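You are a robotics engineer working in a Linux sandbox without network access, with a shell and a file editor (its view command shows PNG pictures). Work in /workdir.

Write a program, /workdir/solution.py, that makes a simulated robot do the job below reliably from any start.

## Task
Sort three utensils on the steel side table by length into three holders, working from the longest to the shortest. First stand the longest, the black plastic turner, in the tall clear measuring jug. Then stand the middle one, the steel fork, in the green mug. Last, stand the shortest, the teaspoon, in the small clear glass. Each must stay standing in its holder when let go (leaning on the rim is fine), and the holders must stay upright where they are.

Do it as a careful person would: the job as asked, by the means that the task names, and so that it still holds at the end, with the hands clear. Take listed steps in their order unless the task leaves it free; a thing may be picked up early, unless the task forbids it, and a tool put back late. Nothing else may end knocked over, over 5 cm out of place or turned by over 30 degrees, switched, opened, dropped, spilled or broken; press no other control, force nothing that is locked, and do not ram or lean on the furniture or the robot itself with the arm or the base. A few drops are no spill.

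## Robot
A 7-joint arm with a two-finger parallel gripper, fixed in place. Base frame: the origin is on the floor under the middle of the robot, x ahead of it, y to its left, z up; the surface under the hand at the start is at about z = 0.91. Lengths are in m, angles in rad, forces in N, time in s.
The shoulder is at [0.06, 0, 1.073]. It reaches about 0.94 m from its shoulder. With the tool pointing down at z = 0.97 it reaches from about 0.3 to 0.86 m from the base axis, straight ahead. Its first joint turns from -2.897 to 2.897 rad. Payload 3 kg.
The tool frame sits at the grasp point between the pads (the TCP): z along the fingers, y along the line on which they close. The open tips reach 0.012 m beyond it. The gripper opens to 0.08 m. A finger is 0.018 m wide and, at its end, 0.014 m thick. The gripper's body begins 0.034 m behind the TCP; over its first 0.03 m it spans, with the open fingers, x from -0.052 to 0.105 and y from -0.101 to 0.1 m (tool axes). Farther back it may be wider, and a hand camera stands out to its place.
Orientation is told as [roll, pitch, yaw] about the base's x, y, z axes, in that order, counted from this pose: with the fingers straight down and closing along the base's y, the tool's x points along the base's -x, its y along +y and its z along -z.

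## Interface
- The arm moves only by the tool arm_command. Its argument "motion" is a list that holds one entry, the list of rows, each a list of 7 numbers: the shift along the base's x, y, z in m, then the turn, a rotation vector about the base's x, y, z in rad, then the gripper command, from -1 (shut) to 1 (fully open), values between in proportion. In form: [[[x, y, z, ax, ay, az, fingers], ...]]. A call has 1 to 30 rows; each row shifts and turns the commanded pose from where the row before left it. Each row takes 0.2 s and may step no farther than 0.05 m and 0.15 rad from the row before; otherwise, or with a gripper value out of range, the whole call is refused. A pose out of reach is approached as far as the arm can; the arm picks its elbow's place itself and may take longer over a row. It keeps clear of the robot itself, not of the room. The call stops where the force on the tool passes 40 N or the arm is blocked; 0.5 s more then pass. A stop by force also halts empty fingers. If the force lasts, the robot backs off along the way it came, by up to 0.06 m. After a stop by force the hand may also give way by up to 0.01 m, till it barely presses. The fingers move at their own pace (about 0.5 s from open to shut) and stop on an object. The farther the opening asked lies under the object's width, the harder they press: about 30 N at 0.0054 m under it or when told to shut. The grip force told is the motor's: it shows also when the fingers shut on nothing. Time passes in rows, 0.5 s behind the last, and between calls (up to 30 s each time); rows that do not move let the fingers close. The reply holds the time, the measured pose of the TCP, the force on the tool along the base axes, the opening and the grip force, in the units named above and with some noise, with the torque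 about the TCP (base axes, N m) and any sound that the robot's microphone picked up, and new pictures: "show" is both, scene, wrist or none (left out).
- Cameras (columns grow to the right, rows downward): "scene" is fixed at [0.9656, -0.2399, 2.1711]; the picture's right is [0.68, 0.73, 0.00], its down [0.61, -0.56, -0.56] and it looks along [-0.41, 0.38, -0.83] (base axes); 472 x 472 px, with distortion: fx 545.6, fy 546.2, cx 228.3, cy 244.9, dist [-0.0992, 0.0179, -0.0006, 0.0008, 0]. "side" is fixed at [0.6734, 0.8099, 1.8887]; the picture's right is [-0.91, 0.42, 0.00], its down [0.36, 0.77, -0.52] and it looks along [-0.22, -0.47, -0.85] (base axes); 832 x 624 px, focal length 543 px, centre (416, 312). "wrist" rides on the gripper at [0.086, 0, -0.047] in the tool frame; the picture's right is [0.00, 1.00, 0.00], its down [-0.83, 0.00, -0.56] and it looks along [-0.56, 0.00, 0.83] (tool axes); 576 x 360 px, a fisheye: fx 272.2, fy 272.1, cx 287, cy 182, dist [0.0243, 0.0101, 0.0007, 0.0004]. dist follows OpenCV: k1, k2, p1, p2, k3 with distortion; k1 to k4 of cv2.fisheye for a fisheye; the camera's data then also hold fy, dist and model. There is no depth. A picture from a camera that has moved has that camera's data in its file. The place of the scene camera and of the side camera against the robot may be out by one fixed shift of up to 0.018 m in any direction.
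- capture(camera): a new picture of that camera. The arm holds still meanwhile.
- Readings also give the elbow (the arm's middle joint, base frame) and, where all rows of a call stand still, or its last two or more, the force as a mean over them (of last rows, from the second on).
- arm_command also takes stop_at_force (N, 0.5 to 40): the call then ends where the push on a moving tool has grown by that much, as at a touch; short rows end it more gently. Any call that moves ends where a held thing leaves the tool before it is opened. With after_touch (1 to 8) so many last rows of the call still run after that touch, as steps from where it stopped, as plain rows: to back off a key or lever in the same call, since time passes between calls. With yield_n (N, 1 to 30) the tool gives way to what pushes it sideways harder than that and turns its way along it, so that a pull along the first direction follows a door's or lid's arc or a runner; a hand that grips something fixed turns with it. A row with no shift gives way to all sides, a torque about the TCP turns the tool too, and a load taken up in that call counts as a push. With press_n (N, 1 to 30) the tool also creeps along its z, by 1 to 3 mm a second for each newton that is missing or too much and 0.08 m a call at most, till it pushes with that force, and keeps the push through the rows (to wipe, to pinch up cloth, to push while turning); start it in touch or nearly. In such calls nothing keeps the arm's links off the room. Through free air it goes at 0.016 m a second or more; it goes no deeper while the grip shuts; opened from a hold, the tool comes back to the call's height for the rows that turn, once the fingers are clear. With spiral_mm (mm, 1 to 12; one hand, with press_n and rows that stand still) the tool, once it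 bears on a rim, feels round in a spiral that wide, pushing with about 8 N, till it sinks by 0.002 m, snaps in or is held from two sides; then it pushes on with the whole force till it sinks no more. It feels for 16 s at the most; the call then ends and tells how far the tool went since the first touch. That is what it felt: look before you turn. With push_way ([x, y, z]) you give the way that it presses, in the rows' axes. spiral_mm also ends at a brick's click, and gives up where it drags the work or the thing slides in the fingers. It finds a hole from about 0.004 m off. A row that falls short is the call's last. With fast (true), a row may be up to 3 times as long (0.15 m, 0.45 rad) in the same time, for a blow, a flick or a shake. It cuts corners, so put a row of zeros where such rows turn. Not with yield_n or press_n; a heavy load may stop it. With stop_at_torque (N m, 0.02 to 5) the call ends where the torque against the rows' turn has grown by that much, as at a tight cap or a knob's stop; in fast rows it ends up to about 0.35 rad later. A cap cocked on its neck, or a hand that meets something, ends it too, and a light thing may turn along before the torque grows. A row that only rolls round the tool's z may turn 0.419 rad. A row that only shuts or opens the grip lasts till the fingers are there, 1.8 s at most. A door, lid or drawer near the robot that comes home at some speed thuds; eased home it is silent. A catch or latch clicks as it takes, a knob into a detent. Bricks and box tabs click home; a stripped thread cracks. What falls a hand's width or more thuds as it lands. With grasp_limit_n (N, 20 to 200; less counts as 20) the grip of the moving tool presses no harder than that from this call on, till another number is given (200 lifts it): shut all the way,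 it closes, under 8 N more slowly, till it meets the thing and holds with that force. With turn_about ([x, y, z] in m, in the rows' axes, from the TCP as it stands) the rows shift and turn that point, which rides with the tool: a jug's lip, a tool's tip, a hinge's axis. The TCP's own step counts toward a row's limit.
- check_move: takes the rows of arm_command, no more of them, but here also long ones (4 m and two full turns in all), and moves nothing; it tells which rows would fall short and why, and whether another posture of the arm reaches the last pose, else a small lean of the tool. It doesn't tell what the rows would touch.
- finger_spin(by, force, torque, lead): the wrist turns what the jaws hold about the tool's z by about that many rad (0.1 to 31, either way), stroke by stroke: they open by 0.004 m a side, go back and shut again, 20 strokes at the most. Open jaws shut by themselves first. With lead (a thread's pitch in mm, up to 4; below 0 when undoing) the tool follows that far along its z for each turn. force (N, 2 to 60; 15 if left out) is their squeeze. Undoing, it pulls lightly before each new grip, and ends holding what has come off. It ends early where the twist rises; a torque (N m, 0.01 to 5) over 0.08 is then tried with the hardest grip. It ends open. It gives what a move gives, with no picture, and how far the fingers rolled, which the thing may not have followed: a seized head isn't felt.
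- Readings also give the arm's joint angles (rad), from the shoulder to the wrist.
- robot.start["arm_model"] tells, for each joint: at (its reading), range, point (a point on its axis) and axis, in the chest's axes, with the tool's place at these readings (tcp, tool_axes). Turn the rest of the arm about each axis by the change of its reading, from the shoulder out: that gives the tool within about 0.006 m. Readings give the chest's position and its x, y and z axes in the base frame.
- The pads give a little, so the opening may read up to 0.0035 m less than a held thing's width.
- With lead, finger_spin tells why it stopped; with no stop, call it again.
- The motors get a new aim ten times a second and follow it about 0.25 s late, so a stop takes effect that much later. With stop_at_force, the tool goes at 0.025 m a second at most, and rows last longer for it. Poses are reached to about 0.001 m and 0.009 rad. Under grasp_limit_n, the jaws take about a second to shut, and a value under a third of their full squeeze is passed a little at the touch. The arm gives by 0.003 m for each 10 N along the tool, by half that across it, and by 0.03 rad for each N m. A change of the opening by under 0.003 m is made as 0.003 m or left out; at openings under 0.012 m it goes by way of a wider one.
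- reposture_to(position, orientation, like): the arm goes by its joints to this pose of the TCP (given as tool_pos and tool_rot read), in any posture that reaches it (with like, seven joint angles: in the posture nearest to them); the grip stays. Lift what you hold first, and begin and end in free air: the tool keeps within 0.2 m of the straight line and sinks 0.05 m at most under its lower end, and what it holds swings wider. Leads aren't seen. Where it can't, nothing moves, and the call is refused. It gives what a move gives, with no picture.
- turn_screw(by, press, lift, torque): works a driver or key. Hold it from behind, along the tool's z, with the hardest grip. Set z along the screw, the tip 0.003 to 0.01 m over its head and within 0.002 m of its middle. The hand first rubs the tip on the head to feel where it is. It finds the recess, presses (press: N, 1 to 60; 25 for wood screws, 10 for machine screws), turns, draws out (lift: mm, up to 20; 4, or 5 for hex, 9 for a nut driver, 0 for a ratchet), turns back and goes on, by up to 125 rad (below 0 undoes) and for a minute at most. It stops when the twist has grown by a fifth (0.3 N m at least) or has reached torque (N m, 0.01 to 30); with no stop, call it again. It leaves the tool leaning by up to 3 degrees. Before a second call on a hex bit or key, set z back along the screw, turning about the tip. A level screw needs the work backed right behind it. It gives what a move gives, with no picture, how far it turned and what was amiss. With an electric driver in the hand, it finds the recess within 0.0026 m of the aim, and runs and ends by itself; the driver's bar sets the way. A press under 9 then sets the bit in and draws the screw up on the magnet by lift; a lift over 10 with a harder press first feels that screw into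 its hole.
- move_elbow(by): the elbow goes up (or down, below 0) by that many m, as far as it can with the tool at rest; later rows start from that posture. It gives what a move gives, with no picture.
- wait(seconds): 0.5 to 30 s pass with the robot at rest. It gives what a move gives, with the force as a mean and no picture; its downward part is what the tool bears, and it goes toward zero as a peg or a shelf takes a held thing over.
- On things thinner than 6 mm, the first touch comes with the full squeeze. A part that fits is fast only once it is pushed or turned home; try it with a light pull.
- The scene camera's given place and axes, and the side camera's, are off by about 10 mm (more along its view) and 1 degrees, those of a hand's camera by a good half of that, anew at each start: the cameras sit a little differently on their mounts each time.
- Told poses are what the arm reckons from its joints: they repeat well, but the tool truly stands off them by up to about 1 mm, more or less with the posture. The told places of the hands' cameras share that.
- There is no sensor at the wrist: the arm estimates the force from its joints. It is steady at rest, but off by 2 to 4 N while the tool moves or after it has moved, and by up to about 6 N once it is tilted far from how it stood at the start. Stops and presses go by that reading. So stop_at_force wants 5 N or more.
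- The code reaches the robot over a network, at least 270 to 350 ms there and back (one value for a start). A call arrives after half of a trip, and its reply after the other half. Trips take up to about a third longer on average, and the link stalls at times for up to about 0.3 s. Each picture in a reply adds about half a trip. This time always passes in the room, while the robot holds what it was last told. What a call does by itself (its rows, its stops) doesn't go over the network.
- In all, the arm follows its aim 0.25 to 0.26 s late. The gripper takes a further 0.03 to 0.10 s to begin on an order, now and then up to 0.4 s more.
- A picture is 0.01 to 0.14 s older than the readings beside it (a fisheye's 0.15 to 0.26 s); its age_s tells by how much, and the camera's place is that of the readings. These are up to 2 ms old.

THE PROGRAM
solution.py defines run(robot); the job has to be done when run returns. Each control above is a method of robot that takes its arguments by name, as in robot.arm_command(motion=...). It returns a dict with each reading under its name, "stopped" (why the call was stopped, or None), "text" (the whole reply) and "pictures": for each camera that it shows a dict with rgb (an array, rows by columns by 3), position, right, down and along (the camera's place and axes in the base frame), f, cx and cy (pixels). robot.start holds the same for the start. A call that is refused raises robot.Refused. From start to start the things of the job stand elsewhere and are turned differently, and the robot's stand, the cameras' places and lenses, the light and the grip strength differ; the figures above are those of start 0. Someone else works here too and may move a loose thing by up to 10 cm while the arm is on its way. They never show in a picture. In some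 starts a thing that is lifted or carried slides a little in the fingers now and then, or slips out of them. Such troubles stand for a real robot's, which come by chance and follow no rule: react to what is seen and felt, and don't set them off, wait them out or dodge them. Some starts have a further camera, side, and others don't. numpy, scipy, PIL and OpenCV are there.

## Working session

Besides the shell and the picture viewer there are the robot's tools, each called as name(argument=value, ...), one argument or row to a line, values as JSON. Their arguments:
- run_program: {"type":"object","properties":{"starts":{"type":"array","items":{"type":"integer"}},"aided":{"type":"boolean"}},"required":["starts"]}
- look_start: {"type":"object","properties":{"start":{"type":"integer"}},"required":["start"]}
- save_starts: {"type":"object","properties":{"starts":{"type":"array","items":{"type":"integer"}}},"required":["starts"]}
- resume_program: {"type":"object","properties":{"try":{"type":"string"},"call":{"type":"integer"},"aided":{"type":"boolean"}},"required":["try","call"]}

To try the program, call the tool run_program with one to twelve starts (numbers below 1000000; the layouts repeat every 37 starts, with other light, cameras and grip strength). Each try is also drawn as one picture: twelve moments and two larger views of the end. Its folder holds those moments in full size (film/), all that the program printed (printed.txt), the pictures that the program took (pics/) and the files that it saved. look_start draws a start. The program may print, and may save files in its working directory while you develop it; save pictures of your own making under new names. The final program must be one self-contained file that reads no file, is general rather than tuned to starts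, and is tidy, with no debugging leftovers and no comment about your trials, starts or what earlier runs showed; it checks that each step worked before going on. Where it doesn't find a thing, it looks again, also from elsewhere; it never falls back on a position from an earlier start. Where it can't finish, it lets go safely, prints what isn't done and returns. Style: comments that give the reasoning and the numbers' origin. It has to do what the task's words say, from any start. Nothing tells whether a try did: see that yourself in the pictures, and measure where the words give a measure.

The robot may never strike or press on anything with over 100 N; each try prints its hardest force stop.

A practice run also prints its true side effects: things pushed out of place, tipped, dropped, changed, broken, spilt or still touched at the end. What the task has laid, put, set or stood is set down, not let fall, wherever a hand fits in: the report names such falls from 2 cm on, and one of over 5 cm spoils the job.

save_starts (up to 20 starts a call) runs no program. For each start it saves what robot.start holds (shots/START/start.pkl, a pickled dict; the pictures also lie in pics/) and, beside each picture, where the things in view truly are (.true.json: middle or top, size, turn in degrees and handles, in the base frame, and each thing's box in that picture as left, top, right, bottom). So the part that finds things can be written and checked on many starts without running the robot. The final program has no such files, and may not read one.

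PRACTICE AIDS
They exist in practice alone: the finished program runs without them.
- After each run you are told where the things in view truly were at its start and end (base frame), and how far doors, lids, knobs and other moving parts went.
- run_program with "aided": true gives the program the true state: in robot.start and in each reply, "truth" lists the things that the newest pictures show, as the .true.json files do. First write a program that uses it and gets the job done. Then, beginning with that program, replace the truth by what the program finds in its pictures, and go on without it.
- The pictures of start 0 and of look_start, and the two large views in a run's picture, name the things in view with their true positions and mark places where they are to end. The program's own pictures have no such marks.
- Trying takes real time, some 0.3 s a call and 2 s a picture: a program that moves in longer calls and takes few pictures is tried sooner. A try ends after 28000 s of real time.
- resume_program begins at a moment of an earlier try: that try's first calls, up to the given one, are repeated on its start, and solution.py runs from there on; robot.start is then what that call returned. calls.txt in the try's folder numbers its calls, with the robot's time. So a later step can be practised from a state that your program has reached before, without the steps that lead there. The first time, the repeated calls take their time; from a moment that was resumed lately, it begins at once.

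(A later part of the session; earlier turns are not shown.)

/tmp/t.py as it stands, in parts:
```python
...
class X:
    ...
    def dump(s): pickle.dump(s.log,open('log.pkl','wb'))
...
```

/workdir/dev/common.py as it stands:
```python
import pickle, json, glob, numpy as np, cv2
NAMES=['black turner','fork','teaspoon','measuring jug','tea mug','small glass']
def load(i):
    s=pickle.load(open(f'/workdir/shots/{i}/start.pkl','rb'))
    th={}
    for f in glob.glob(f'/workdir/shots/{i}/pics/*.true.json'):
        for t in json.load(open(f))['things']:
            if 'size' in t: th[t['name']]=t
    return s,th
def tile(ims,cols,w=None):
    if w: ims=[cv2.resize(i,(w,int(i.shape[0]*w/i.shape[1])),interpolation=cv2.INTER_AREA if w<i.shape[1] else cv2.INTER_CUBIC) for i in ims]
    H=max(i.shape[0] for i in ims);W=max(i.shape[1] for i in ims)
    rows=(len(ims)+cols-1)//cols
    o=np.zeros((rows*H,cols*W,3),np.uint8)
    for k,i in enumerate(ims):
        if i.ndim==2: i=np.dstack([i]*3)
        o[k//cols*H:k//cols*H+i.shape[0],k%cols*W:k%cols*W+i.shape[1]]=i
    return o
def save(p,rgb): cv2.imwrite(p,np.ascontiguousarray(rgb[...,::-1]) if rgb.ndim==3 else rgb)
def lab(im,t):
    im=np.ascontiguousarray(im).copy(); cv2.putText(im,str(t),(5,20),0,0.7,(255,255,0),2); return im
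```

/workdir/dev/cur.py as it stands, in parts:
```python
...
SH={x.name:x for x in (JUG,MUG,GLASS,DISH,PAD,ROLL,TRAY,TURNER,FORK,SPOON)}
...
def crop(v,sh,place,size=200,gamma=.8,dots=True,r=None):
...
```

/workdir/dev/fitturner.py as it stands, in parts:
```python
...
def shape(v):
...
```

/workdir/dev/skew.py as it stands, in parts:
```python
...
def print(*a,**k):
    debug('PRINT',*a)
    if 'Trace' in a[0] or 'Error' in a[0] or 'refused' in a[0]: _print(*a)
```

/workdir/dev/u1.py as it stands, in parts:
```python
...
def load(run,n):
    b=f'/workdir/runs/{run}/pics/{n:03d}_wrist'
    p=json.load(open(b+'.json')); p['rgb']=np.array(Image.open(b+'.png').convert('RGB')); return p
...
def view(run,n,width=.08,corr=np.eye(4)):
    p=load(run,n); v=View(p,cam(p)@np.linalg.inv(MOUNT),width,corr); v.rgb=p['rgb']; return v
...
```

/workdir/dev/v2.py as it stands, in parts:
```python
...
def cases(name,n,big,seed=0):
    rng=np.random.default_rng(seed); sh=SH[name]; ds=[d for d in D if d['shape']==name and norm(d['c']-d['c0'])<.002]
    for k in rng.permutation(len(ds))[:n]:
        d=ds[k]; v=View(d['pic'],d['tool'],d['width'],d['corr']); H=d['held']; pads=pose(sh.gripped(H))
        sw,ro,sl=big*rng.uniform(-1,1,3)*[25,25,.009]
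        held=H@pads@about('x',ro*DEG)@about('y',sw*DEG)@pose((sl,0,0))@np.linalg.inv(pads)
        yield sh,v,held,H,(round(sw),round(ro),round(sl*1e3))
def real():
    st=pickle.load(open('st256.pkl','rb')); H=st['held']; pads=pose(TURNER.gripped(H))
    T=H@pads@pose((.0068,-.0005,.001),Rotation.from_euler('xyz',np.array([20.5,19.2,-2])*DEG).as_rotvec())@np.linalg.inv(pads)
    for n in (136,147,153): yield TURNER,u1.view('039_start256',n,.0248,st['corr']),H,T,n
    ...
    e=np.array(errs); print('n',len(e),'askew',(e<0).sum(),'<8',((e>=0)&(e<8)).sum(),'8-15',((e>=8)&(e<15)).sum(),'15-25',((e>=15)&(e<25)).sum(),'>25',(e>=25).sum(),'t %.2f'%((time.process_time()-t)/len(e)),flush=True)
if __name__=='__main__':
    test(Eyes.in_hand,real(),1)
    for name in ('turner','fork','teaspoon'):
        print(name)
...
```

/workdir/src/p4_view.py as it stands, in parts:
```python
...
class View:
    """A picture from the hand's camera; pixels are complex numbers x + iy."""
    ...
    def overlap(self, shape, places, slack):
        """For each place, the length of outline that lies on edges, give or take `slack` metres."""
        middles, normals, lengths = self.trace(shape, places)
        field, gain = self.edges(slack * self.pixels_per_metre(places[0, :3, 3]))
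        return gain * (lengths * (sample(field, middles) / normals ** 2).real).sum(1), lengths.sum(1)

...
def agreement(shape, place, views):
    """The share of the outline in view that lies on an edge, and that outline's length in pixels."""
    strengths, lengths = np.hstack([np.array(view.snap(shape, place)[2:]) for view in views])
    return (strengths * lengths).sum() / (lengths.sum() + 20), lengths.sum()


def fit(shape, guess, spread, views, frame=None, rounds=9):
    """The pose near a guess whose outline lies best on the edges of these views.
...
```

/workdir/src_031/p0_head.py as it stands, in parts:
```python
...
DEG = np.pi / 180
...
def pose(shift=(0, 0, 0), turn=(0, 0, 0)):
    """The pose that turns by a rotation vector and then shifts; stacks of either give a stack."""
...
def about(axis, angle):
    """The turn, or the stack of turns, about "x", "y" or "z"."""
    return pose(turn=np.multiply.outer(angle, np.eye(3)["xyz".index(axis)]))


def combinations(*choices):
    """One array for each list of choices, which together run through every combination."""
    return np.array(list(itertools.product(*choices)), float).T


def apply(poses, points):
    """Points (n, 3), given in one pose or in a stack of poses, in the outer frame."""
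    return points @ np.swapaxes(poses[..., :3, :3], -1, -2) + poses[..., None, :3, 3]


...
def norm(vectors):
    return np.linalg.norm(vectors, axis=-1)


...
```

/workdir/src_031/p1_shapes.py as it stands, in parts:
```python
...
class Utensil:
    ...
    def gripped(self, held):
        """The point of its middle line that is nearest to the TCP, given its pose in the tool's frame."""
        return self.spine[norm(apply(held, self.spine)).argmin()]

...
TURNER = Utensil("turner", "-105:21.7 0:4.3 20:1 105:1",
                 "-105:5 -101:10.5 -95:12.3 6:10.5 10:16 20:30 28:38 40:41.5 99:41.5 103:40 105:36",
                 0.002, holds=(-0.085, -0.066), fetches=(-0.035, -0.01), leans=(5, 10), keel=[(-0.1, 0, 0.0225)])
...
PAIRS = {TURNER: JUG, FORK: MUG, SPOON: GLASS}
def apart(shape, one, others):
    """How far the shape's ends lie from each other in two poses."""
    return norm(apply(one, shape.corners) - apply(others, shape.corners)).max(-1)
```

```bash
cd /workdir/dev; export OMP_NUM_THREADS=1; cat > v3.py <<'E'
from v2 import *
def tries(shape,held,view,count=6):
    before=view.tool@held; pads=before@pose(shape.gripped(held))
    slide,swing,roll=combinations(np.arange(-15,16,2.5)/1e3,np.arange(-33,34,3)*DEG,np.arange(-30,31,10)*DEG)
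    guesses=pads@pose(np.outer(slide,[1,0,0]))@about('y',swing)@about('x',roll)@np.linalg.inv(pads)@before
    on,seen=view.overlap(shape,guesses,0.0015); scores=on/(seen+20)
    k=fit(shape,before,(0.001,0.001,0.0015,0.25,0.012,0.01),[view],pads)
    out=[(agreement(shape,k,[view])[0],k)]
    for _ in range(count):
        g=guesses[scores.argmax()]; scores[apart(shape,g,guesses)<0.008]=-np.inf
        p=fit(shape,g,(0.002,0.001,0.0015,0.12,0.035,0.015),[view],g@np.linalg.inv(before)@pads)
        out.append((agreement(shape,p,[view])[0],p))
    return [(a,np.linalg.inv(view.tool)@p) for a,p in out]
if __name__=='__main__':
    R=[]; t=time.process_time()
    def add(kind,cs):
        for sh,v,held,H,tag in cs: R.append((kind,sh.name,held,H,tag,tries(sh,held,v)))
    if sys.argv[1]=='0':
        add('real',real())
        for d in D:
            sh=SH[d['shape']]; v=View(d['pic'],d['tool'],d['width'],d['corr'])
            add('nom',[(sh,v,d['held'],pose(d['c']-d['c0'])@d['held'],(d['run'],d['i']))])
    else:
        for name in ('turner','fork','teaspoon'):
            add('big',cases(name,80,1)); add('small',cases(name,50,.45,1))
    pickle.dump(R,open(f'v3_{sys.argv[1]}.pkl','wb')); print((time.process_time()-t)/len(R))
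E
python v3.py 0 & python v3.py 1; wait
cat > v4.py <<'E'
from cur import *
R=pickle.load(open('v3_0.pkl','rb'))+pickle.load(open('v3_1.pkl','rb'))
def tip(sh,p,q): return 1e3*norm((apply(p,sh.tip[None])-apply(q,sh.tip[None]))[0])
def ev(rule,verbose=False):
    for kind in ('real','nom','small','big'):
        for name in ('turner','fork','teaspoon'):
            sh=SH[name]; e=[]
            for k,n,held,H,tag,T in R:
                if (k,n)!=(kind,name): continue
                p=rule(sh,held,T); e.append(-1 if p is None else tip(sh,p,H))
                if verbose and (e[-1]>20 or (kind=='nom' and (e[-1]<0 or e[-1]>12))): print('      ',tag,round(e[-1]),[(round(a,2).item(),round(tip(sh,q,held)),round(tip(sh,q,H))) for a,q in T])
            e=np.array(e)
            if len(e): print(f'{kind:6}{name:9}','n',len(e),'askew',(e<0).sum(),'<8',((e>=0)&(e<8)).sum(),'8-15',((e>=8)&(e<15)).sum(),'15-25',((e>=15)&(e<25)).sum(),'>25',(e>=25).sum())
def mk(lam,margin,far,bars=(.3,.3,.3)):
    def rule(sh,held,T):
        kept=T[0][0]; a,p=max(T[1:],key=lambda o:o[0]-lam*apart(sh,o[1],held)); s=a-lam*apart(sh,p,held)
        if s<=kept+margin: a,p=kept,held
        if a<bars[list(PAIRS).index(sh)] or apart(sh,p,held)>far: return None
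        return p
    return rule
if __name__=='__main__':
    for args in ((3,.05,1),(1,.05,1),(1,.05,.025,(.68,.4,.33))):
        print(args); ev(mk(*args))
E
python v4.py
```

```text
0.43385469945897437
0.4434813848669951
(3, 0.05, 1)
real  turner    n 3 askew 0 <8 3 8-15 0 15-25 0 >25 0
nom   turner    n 137 askew 0 <8 117 8-15 12 15-25 8 >25 0
nom   fork      n 134 askew 0 <8 133 8-15 1 15-25 0 >25 0
nom   teaspoon  n 132 askew 0 <8 118 8-15 13 15-25 1 >25 0
small turner    n 50 askew 0 <8 24 8-15 13 15-25 11 >25 2
small fork      n 50 askew 0 <8 28 8-15 14 15-25 8 >25 0
small teaspoon  n 50 askew 0 <8 40 8-15 8 15-25 2 >25 0
big   turner    n 80 askew 0 <8 39 8-15 17 15-25 17 >25 7
big   fork      n 80 askew 0 <8 37 8-15 20 15-25 7 >25 16
big   teaspoon  n 80 askew 0 <8 50 8-15 9 15-25 7 >25 14
(1, 0.05, 1)
real  turner    n 3 askew 0 <8 3 8-15 0 15-25 0 >25 0
nom   turner    n 137 askew 0 <8 104 8-15 10 15-25 16 >25 7
nom   fork      n 134 askew 0 <8 133 8-15 1 15-25 0 >25 0
nom   teaspoon  n 132 askew 0 <8 114 8-15 13 15-25 4 >25 1
small turner    n 50 askew 0 <8 25 8-15 12 15-25 9 >25 4
small fork      n 50 askew 0 <8 32 8-15 13 15-25 5 >25 0
small teaspoon  n 50 askew 0 <8 40 8-15 8 15-25 1 >25 1
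big   turner    n 80 askew 0 <8 46 8-15 17 15-25 11 >25 6
big   fork      n 80 askew 0 <8 65 8-15 10 15-25 4 >25 1
big   teaspoon  n 80 askew 0 <8 57 8-15 13 15-25 3 >25 7
(1, 0.05, 0.025, (0.68, 0.4, 0.33))
real  turner    n 3 askew 3 <8 0 8-15 0 15-25 0 >25 0
nom   turner    n 137 askew 12 <8 99 8-15 10 15-25 16 >25 0
nom   fork      n 134 askew 0 <8 133 8-15 1 15-25 0 >25 0
nom   teaspoon  n 132 askew 1 <8 114 8-15 13 15-25 4 >25 0
small turner    n 50 askew 12 <8 22 8-15 6 15-25 9 >25 1
small fork      n 50 askew 2 <8 30 8-15 13 15-25 5 >25 0
small teaspoon  n 50 askew 1 <8 40 8-15 8 15-25 1 >25 0
big   turner    n 80 askew 65 <8 8 8-15 6 15-25 1 >25 0
big   fork      n 80 askew 45 <8 23 8-15 8 15-25 3 >25 1
big   teaspoon  n 80 askew 30 <8 36 8-15 7 15-25 2 >25 5
```

```bash
cd /workdir/dev; export OMP_NUM_THREADS=1; cat > v5.py <<'E'
from v4 import *
D={(d['run'],d['i']):d for d in pickle.load(open('handset.pkl','rb'))}
def tell(h,h0,sh=TURNER):
    pads=pose(sh.gripped(h0)); d=np.linalg.inv(h0@pads)@h@pads
    return (1e3*d[:3,3]).round(1),(Rotation.from_matrix(d[:3,:3]).as_euler('xyz')/DEG).round(1)
rule=mk(1,.05,1); ims=[]
for k,n,held,H,tag,T in R:
    if k=='nom' and n=='turner':
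        p=rule(TURNER,held,T)
        if tip(TURNER,p,H)>18:
            d=D[tag]; v=View(d['pic'],d['tool'],d['width'],d['corr'])
            print(tag,'kept %.2f'%T[0][0],*tell(T[0][1],held),'best %.2f'%agreement(TURNER,v.tool@p,[v])[0],*tell(p,held),'tilt',round(np.arcsin(held[2,0])/DEG),'w',d['width'])
            if len(ims)<8: ims+=[lab(crop(v,TURNER,v.tool@q,380,r=120),s) for q,s in ((T[0][1],'kept'),(p,'best'))]
save('a.png',tile(ims,4,380))
E
python v5.py
```

```text
('013_start23', 76) kept 0.68 [ 0.8 -0.7  3.8] [ 2.2 -0.1 -0.2] best 0.77 [-7.2 -1.  -1. ] [ 1.6 -7.   0. ] tilt 35 w 0.025
('013_start23', 80) kept 0.70 [ 0.9 -0.9  4. ] [ 1.  -0.3  0. ] best 0.79 [-6.7 -0.8  2.5] [ 0.4 -4.3 -0. ] tilt 35 w 0.025
('016_start28', 93) kept 0.68 [ 1.1 -0.   4.5] [ 4.3 -0.8 -0.2] best 0.77 [-7.  -0.7 -1.2] [ 0.6 -6.4  0.9] tilt 35 w 0.0251
('016_start31', 75) kept 0.50 [0.1 1.5 0.7] [ 5.9 -0.3 -1.1] best 0.62 [-6.   1.5  2.6] [-3.5 -8.7 -0.8] tilt 27 w 0.025
('018_start43', 97) kept 0.77 [-1.8  0.1  3.6] [-0.1 -0.9  0.1] best 0.88 [-4.2 -0.   0.4] [-0.2 -5.1  0.2] tilt 27 w 0.025
('018_start43', 124) kept 0.77 [-3.2  0.2  2.5] [-0.8 -0.8  0. ] best 0.86 [-5.9  0.2 -1. ] [-0.4 -5.7  0.1] tilt 27 w 0.025
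('018_start67', 60) kept 0.56 [0.2 1.9 2.1] [ 3.9 -0.3 -1. ] best 0.69 [-6.5 -2.1  2.2] [  6.8 -12.    0.1] tilt 27 w 0.025
('018_start67', 65) kept 0.59 [0.1 1.4 3.3] [ 2.9  0.  -0.6] best 0.72 [-7.4  0.7  2. ] [ -6.6 -14.5   0.4] tilt 27 w 0.025
('019_start39', 65) kept 0.52 [-0.1 -2.2 -0.6] [-0.9  0.2  0.3] best 0.63 [-6.6  2.8 -1.5] [ -7.4 -12.4  -0. ] tilt 27 w 0.0251
('020_start141', 60) kept 0.53 [0.2 0.3 0.3] [ 7.9 -0.4 -0.9] best 0.68 [-5.4 -2.   2.4] [  2.5 -10.8   1.1] tilt 27 w 0.0252
('020_start141', 65) kept 0.56 [-1.   0.2  0.3] [ 6.3 -0.4 -0.7] best 0.68 [-6.5 -0.3  2.4] [ -3.6 -11.    0.8] tilt 27 w 0.0252
('021_start61', 76) kept 0.51 [1.  1.8 2.3] [ 3.1 -0.4 -0.8] best 0.64 [-8.  -1.1  5.3] [  3.5 -12.4  -0.2] tilt 35 w 0.0252
```

View /workdir/dev/a.png

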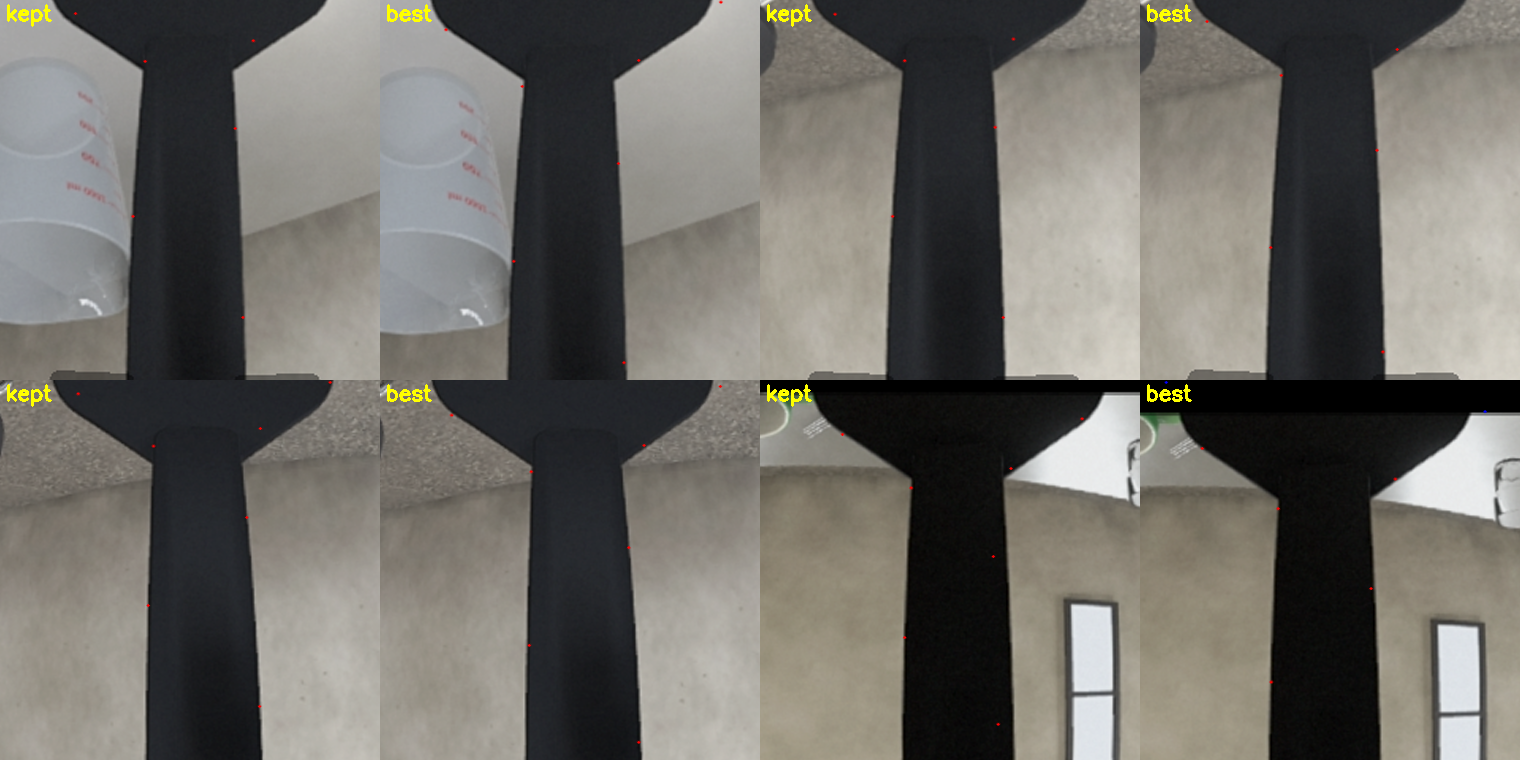

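```bash
cd /workdir/dev; export OMP_NUM_THREADS=1; cat > v6.py <<'E'
from v4 import *
DD=pickle.load(open('handset.pkl','rb')); K={tag:T[0][0] for k,n,held,H,tag,T in R if k=='nom'}
keep=[d for d in DD if K[d['run'],d['i']]>=float(d['old'][0])-.04]
print(len(DD),len(keep),[sum(d['shape']==n for d in keep) for n in ('turner','fork','teaspoon')])
print(np.percentile([K[d['run'],d['i']]-float(d['old'][0]) for d in DD if d['shape']=='turner'],[0,10,25,50,75,100]))
pickle.dump(keep,open('handset2.pkl','wb'))
E
python v6.py; sed -i 's/handset.pkl/handset2.pkl/' v2.py; python v3.py 0 & python v3.py 1; wait; python v4.py
```

```text
403 344 [102, 132, 110]
[-0.351 -0.171 -0.047 -0.005  0.004  0.12 ]
0.48733046620749276
0.4660643498974359
(3, 0.05, 1)
real  turner    n 3 askew 0 <8 3 8-15 0 15-25 0 >25 0
nom   turner    n 102 askew 0 <8 96 8-15 2 15-25 4 >25 0
nom   fork      n 132 askew 0 <8 131 8-15 1 15-25 0 >25 0
nom   teaspoon  n 110 askew 0 <8 103 8-15 7 15-25 0 >25 0
small turner    n 50 askew 0 <8 21 8-15 14 15-25 14 >25 1
small fork      n 50 askew 0 <8 25 8-15 17 15-25 8 >25 0
small teaspoon  n 50 askew 0 <8 33 8-15 15 15-25 2 >25 0
big   turner    n 80 askew 0 <8 46 8-15 22 15-25 8 >25 4
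big   fork      n 80 askew 0 <8 39 8-15 20 15-25 8 >25 13
big   teaspoon  n 80 askew 0 <8 51 8-15 11 15-25 5 >25 13
(1, 0.05, 1)
real  turner    n 3 askew 0 <8 3 8-15 0 15-25 0 >25 0
nom   turner    n 102 askew 0 <8 91 8-15 3 15-25 8 >25 0
nom   fork      n 132 askew 0 <8 131 8-15 1 15-25 0 >25 0
nom   teaspoon  n 110 askew 0 <8 101 8-15 7 15-25 2 >25 0
small turner    n 50 askew 0 <8 25 8-15 16 15-25 9 >25 0
small fork      n 50 askew 0 <8 28 8-15 16 15-25 6 >25 0
small teaspoon  n 50 askew 0 <8 33 8-15 11 15-25 3 >25 3
big   turner    n 80 askew 0 <8 49 8-15 21 15-25 10 >25 0
big   fork      n 80 askew 0 <8 58 8-15 17 15-25 4 >25 1
big   teaspoon  n 80 askew 0 <8 58 8-15 11 15-25 3 >25 8
(1, 0.05, 0.025, (0.68, 0.4, 0.33))
real  turner    n 3 askew 3 <8 0 8-15 0 15-25 0 >25 0
nom   turner    n 102 askew 0 <8 91 8-15 3 15-25 8 >25 0
nom   fork      n 132 askew 0 <8 131 8-15 1 15-25 0 >25 0
nom   teaspoon  n 110 askew 0 <8 101 8-15 7 15-25 2 >25 0
small turner    n 50 askew 16 <8 19 8-15 8 15-25 7 >25 0
small fork      n 50 askew 1 <8 28 8-15 15 15-25 6 >25 0
small teaspoon  n 50 askew 5 <8 33 8-15 10 15-25 2 >25 0
big   turner    n 80 askew 58 <8 15 8-15 4 15-25 3 >25 0
big   fork      n 80 askew 42 <8 24 8-15 10 15-25 3 >25 1
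big   teaspoon  n 80 askew 26 <8 39 8-15 8 15-25 3 >25 4
```

```bash
cd /workdir/dev; export OMP_NUM_THREADS=1; cat > v7.py <<'E'
from v4 import *
ev(mk(2,.05,1,(.68,.4,.35)),1)
E
python v7.py
```

```text
real  turner    n 3 askew 0 <8 3 8-15 0 15-25 0 >25 0
       ('013_start23', 76) 13 [(0.68, 4, 5), (0.76, 13, 13), (0.76, 15, 15), (0.65, 5, 5), (0.77, 21, 21), (0.7, 9, 9), (0.77, 23, 23)]
       ('016_start27', 78) 17 [(0.69, 5, 8), (0.71, 6, 5), (0.8, 15, 17), (0.77, 9, 7), (0.77, 20, 22), (0.7, 13, 11), (0.77, 25, 26)]
       ('018_start43', 74) 15 [(0.78, 7, 7), (0.86, 14, 15), (0.87, 16, 16), (0.86, 20, 21), (0.86, 17, 18), (0.85, 11, 12), (0.85, 27, 28)]
       ('018_start43', 97) 18 [(0.77, 7, 7), (0.87, 16, 17), (0.87, 19, 20), (0.88, 18, 18), (0.85, 14, 14), (0.77, 5, 4), (0.82, 24, 25)]
       ('018_start43', 120) 17 [(0.78, 7, 7), (0.87, 15, 15), (0.87, 18, 18), (0.88, 17, 17), (0.86, 14, 14), (0.84, 8, 8), (0.85, 27, 26)]
       ('018_start47', 79) 15 [(0.74, 4, 5), (0.85, 14, 15), (0.8, 8, 9), (0.82, 20, 20), (0.74, 5, 6), (0.81, 21, 22), (0.73, 9, 9)]
       ('019_start55', 98) 13 [(0.69, 5, 5), (0.83, 9, 10), (0.85, 12, 13), (0.74, 9, 9), (0.74, 9, 9), (0.8, 19, 20), (0.69, 14, 14)]
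       ('020_start85', 80) 17 [(0.69, 6, 6), (0.83, 16, 17), (0.81, 11, 12), (0.81, 18, 19), (0.74, 7, 7), (0.78, 26, 27), (0.7, 7, 7)]
nom   turner    n 102 askew 0 <8 93 8-15 4 15-25 5 >25 0
nom   fork      n 132 askew 0 <8 131 8-15 1 15-25 0 >25 0
       ('018_start67', 153) 13 [(0.41, 3, 3), (0.49, 13, 12), (0.5, 14, 13), (0.44, 8, 6), (0.36, 24, 24), (0.33, 29, 30), (0.46, 10, 7)]
       ('020_start84', 212) 18 [(0.52, 3, 4), (0.61, 18, 19), (0.6, 21, 22), (0.62, 17, 18), (0.57, 29, 29), (0.49, 43, 44), (0.54, 3, 4)]
nom   teaspoon  n 110 askew 0 <8 102 8-15 7 15-25 1 >25 0
       (-11, 3, 2) 23 [(0.57, 6, 31), (0.79, 30, 8), (0.79, 23, 16), (0.81, 17, 23), (0.79, 12, 34), (0.79, 13, 29), (0.83, 35, 3)]
       (-7, -2, -4) 24 [(0.74, 4, 20), (0.76, 19, 5), (0.8, 17, 7), (0.75, 31, 8), (0.74, 36, 12), (0.73, 4, 20), (0.76, 3, 22)]
       (-7, -5, -2) 22 [(0.8, 5, 20), (0.84, 15, 7), (0.84, 16, 6), (0.8, 7, 16), (0.85, 17, 6), (0.72, 32, 10), (0.79, 6, 19)]
       (6, 7, 2) 21 [(0.78, 11, 11), (0.79, 13, 8), (0.81, 27, 7), (0.78, 13, 9), (0.77, 33, 13), (0.77, 36, 17), (0.73, 10, 13)]
       (-6, 1, -1) 21 [(0.88, 4, 18), (0.88, 5, 17), (0.85, 7, 15), (0.84, 4, 21), (0.88, 4, 18), (0.78, 29, 8), (0.75, 32, 11)]
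       (7, 2, 3) 22 [(0.69, 7, 15), (0.8, 30, 8), (0.8, 31, 9), (0.67, 16, 6), (0.65, 15, 7), (0.79, 33, 12), (0.7, 15, 7)]
small turner    n 50 askew 1 <8 25 8-15 14 15-25 10 >25 0
       (-10, 0, -2) 21 [(0.53, 6, 19), (0.6, 22, 2), (0.56, 28, 7), (0.58, 18, 4), (0.53, 31, 10), (0.51, 9, 25), (0.57, 26, 5)]
       (10, -7, 4) 22 [(0.56, 4, 19), (0.59, 15, 8), (0.62, 21, 2), (0.57, 10, 13), (0.55, 5, 18), (0.54, 28, 7), (0.52, 7, 17)]
       (-11, 0, 4) 23 [(0.52, 6, 18), (0.6, 21, 3), (0.58, 32, 9), (0.52, 44, 21), (0.58, 20, 3), (0.5, 61, 37), (0.45, 50, 28)]
small fork      n 50 askew 0 <8 26 8-15 16 15-25 8 >25 0
       (-5, 6, 2) 26 [(0.42, 3, 7), (0.54, 34, 25), (0.51, 45, 36), (0.51, 29, 20), (0.45, 55, 46), (0.54, 34, 25), (0.56, 35, 26)]
small teaspoon  n 50 askew 1 <8 32 8-15 13 15-25 3 >25 1
       (-20, 6, 8) 26 [(0.45, 5, 70), (0.64, 64, 4), (0.73, 53, 16), (0.77, 50, 19), (0.58, 78, 11), (0.8, 46, 23), (0.8, 44, 26)]
       (-23, 12, 2) 26 [(0.56, 7, 75), (0.88, 59, 17), (0.86, 51, 26), (0.87, 61, 16), (0.86, 53, 24), (0.86, 62, 14), (0.81, 42, 35)]
       (-10, -12, 7) 21 [(0.65, 5, 29), (0.82, 17, 21), (0.78, 21, 15), (0.78, 16, 25), (0.79, 16, 24), (0.78, 15, 30), (0.58, 32, 1)]
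big   turner    n 80 askew 1 <8 48 8-15 22 15-25 7 >25 2
       (-23, 12, 2) 51 [(0.51, 3, 49), (0.66, 55, 4), (0.64, 56, 5), (0.62, 42, 9), (0.59, 61, 10), (0.58, 46, 7), (0.65, 55, 4)]
       (-24, 11, -9) 50 [(0.44, 10, 45), (0.59, 53, 4), (0.58, 52, 2), (0.5, 37, 16), (0.58, 52, 2), (0.56, 59, 10), (0.46, 31, 22)]
       (-11, 4, 1) 23 [(0.63, 7, 16), (0.67, 21, 2), (0.68, 20, 3), (0.67, 24, 2), (0.68, 21, 2), (0.66, 19, 4), (0.68, 24, 3)]
       (-10, -12, 7) 22 [(0.57, 4, 18), (0.59, 20, 2), (0.59, 22, 1), (0.6, 21, 1), (0.58, 20, 2), (0.58, 38, 18), (0.55, 6, 20)]
       (24, 4, -3) 50 [(0.41, 5, 51), (0.53, 49, 2), (0.54, 44, 6), (0.55, 59, 9), (0.52, 46, 4), (0.47, 36, 16), (0.54, 46, 4)]
       (-21, 0, 4) 46 [(0.45, 3, 45), (0.51, 48, 2), (0.51, 49, 3), (0.53, 60, 14), (0.56, 47, 4), (0.54, 36, 11), (0.48, 45, 9)]
       (-21, -21, 7) 47 [(0.49, 13, 43), (0.51, 46, 3), (0.56, 49, 3), (0.51, 46, 11), (0.5, 57, 11), (0.51, 45, 3), (0.46, 37, 13)]
       (11, 3, 6) 24 [(0.52, 0, 25), (0.6, 19, 6), (0.61, 21, 4), (0.55, 33, 9), (0.57, 17, 8), (0.52, 50, 26), (0.53, 37, 13)]
big   fork      n 80 askew 1 <8 49 8-15 19 15-25 6 >25 5
       (23, 0, -1) 37 [(0.4, 2, 37), (0.46, 32, 6), (0.5, 26, 12), (0.52, 32, 6), (0.46, 18, 20), (0.48, 27, 63), (0.35, 20, 26)]
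       (17, -22, -3) 27 [(0.44, 5, 23), (0.48, 21, 7), (0.49, 10, 18), (0.48, 22, 6), (0.33, 40, 65), (0.38, 15, 28), (0.31, 44, 70)]
       (16, 6, 8) 22 [(0.39, 1, 31), (0.53, 10, 23), (0.53, 11, 22), (0.45, 51, 77), (0.44, 37, 62), (0.48, 7, 34), (0.5, 25, 7)]
       (20, -23, 6) 35 [(0.4, 2, 34), (0.45, 13, 45), (0.42, 11, 27), (0.41, 3, 34), (0.46, 26, 10), (0.38, 16, 50), (0.49, 30, 5)]
       (21, 12, 6) 37 [(0.35, 2, 35), (0.45, 57, 93), (0.42, 58, 91), (0.42, 54, 87), (0.42, 45, 80), (0.41, 41, 75), (0.44, 48, 79)]
       (21, 3, 1) 34 [(0.46, 2, 33), (0.54, 25, 10), (0.56, 29, 5), (0.54, 25, 10), (0.47, 15, 20), (0.4, 5, 38), (0.54, 25, 10)]
       (-15, 1, 0) 54 [(0.31, 5, 24), (0.07, 34, 60), (0.44, 29, 54), (0.41, 44, 18), (0.41, 41, 16), (0.33, 35, 60), (0.41, 50, 24)]
       (-21, 18, 2) 53 [(0.29, 4, 39), (0.47, 24, 59), (0.48, 21, 58), (0.5, 53, 18), (0.63, 18, 53), (0.41, 47, 16), (0.65, 39, 5)]
       (23, 15, 0) 26 [(0.36, 5, 35), (0.45, 14, 26), (0.48, 32, 6), (0.43, 22, 16), (0.42, 10, 31), (0.38, 14, 32), (0.35, 22, 23)]
       (21, -22, 6) 36 [(0.38, 4, 37), (0.38, 8, 31), (0.34, 6, 40), (0.37, 14, 44), (0.41, 32, 5), (0.42, 12, 32), (0.43, 21, 15)]
       (14, 15, -3) 23 [(0.45, 3, 23), (0.47, 14, 9), (0.46, 8, 17), (0.54, 23, 3), (0.43, 3, 24), (0.41, 15, 39), (0.41, 14, 16)]
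       (15, -14, -2) 24 [(0.49, 3, 24), (0.53, 20, 4), (0.49, 10, 30), (0.53, 20, 4), (0.43, 13, 22), (0.48, 4, 27), (0.44, 16, 38)]
big   teaspoon  n 80 askew 1 <8 54 8-15 11 15-25 5 >25 9
```

```bash
cd /workdir/dev; export OMP_NUM_THREADS=1; cat > v7.py <<'E'
from v4 import *
def mk2(lam,margin,far,bars,lam2=3):
    def rule(sh,held,T):
        kept=T[0][0]; a,p=max(T,key=lambda o:o[0]-lam*apart(sh,o[1],held))
        if a<bars[list(PAIRS).index(sh)] or (apart(sh,p,held)>far and a-lam*apart(sh,p,held)>kept+margin): return None
        a,p=max(T[1:],key=lambda o:o[0]-lam2*apart(sh,o[1],held))
        return p if a-lam2*apart(sh,p,held)>kept+.05 else held
    return rule
for f,args in ((mk,(1,.05,.025,(.6,.3,.3))),(mk,(1.5,.04,.025,(.6,.3,.3))),(mk,(1,.03,.022,(.6,.3,.3))),(mk2,(1,.02,.025,(.6,.3,.3))),(mk2,(0,.06,.025,(.6,.3,.3),2))):
    print(f.__name__,args); ev(f(*args))
E
python v7.py
```

```text
mk (1, 0.05, 0.025, (0.6, 0.3, 0.3))
real  turner    n 3 askew 3 <8 0 8-15 0 15-25 0 >25 0
nom   turner    n 102 askew 0 <8 91 8-15 3 15-25 8 >25 0
nom   fork      n 132 askew 0 <8 131 8-15 1 15-25 0 >25 0
nom   teaspoon  n 110 askew 0 <8 101 8-15 7 15-25 2 >25 0
small turner    n 50 askew 15 <8 19 8-15 9 15-25 7 >25 0
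small fork      n 50 askew 1 <8 28 8-15 15 15-25 6 >25 0
small teaspoon  n 50 askew 5 <8 33 8-15 10 15-25 2 >25 0
big   turner    n 80 askew 58 <8 15 8-15 4 15-25 3 >25 0
big   fork      n 80 askew 42 <8 24 8-15 10 15-25 3 >25 1
big   teaspoon  n 80 askew 25 <8 39 8-15 8 15-25 3 >25 5
mk (1.5, 0.04, 0.025, (0.6, 0.3, 0.3))
real  turner    n 3 askew 3 <8 0 8-15 0 15-25 0 >25 0
nom   turner    n 102 askew 0 <8 90 8-15 5 15-25 7 >25 0
nom   fork      n 132 askew 0 <8 130 8-15 2 15-25 0 >25 0
nom   teaspoon  n 110 askew 0 <8 101 8-15 7 15-25 2 >25 0
small turner    n 50 askew 13 <8 19 8-15 10 15-25 8 >25 0
small fork      n 50 askew 1 <8 29 8-15 14 15-25 6 >25 0
small teaspoon  n 50 askew 2 <8 34 8-15 12 15-25 2 >25 0
big   turner    n 80 askew 58 <8 14 8-15 5 15-25 3 >25 0
big   fork      n 80 askew 41 <8 25 8-15 9 15-25 3 >25 2
big   teaspoon  n 80 askew 23 <8 38 8-15 9 15-25 4 >25 6
mk (1, 0.03, 0.022, (0.6, 0.3, 0.3))
real  turner    n 3 askew 3 <8 0 8-15 0 15-25 0 >25 0
nom   turner    n 102 askew 2 <8 88 8-15 4 15-25 8 >25 0
nom   fork      n 132 askew 0 <8 129 8-15 3 15-25 0 >25 0
nom   teaspoon  n 110 askew 0 <8 99 8-15 8 15-25 3 >25 0
small turner    n 50 askew 18 <8 22 8-15 6 15-25 4 >25 0
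small fork      n 50 askew 5 <8 27 8-15 14 15-25 4 >25 0
small teaspoon  n 50 askew 8 <8 33 8-15 7 15-25 2 >25 0
big   turner    n 80 askew 60 <8 15 8-15 3 15-25 2 >25 0
big   fork      n 80 askew 43 <8 27 8-15 7 15-25 2 >25 1
big   teaspoon  n 80 askew 32 <8 35 8-15 6 15-25 4 >25 3
mk2 (1, 0.02, 0.025, (0.6, 0.3, 0.3))
real  turner    n 3 askew 3 <8 0 8-15 0 15-25 0 >25 0
nom   turner    n 102 askew 0 <8 96 8-15 2 15-25 4 >25 0
nom   fork      n 132 askew 0 <8 131 8-15 1 15-25 0 >25 0
nom   teaspoon  n 110 askew 1 <8 102 8-15 7 15-25 0 >25 0
small turner    n 50 askew 16 <8 18 8-15 8 15-25 8 >25 0
small fork      n 50 askew 1 <8 25 8-15 17 15-25 7 >25 0
small teaspoon  n 50 askew 6 <8 30 8-15 12 15-25 2 >25 0
big   turner    n 80 askew 58 <8 9 8-15 8 15-25 4 >25 1
big   fork      n 80 askew 44 <8 17 8-15 13 15-25 6 >25 0
big   teaspoon  n 80 askew 26 <8 37 8-15 8 15-25 4 >25 5
mk2 (0, 0.06, 0.025, (0.6, 0.3, 0.3), 2)
real  turner    n 3 askew 3 <8 0 8-15 0 15-25 0 >25 0
nom   turner    n 102 askew 0 <8 93 8-15 4 15-25 5 >25 0
nom   fork      n 132 askew 0 <8 131 8-15 1 15-25 0 >25 0
nom   teaspoon  n 110 askew 1 <8 101 8-15 7 15-25 1 >25 0
small turner    n 50 askew 16 <8 19 8-15 9 15-25 6 >25 0
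small fork      n 50 askew 1 <8 26 8-15 16 15-25 7 >25 0
small teaspoon  n 50 askew 6 <8 30 8-15 12 15-25 2 >25 0
big   turner    n 80 askew 58 <8 11 8-15 8 15-25 3 >25 0
big   fork      n 80 askew 46 <8 19 8-15 10 15-25 5 >25 0
big   teaspoon  n 80 askew 27 <8 38 8-15 8 15-25 4 >25 3
```

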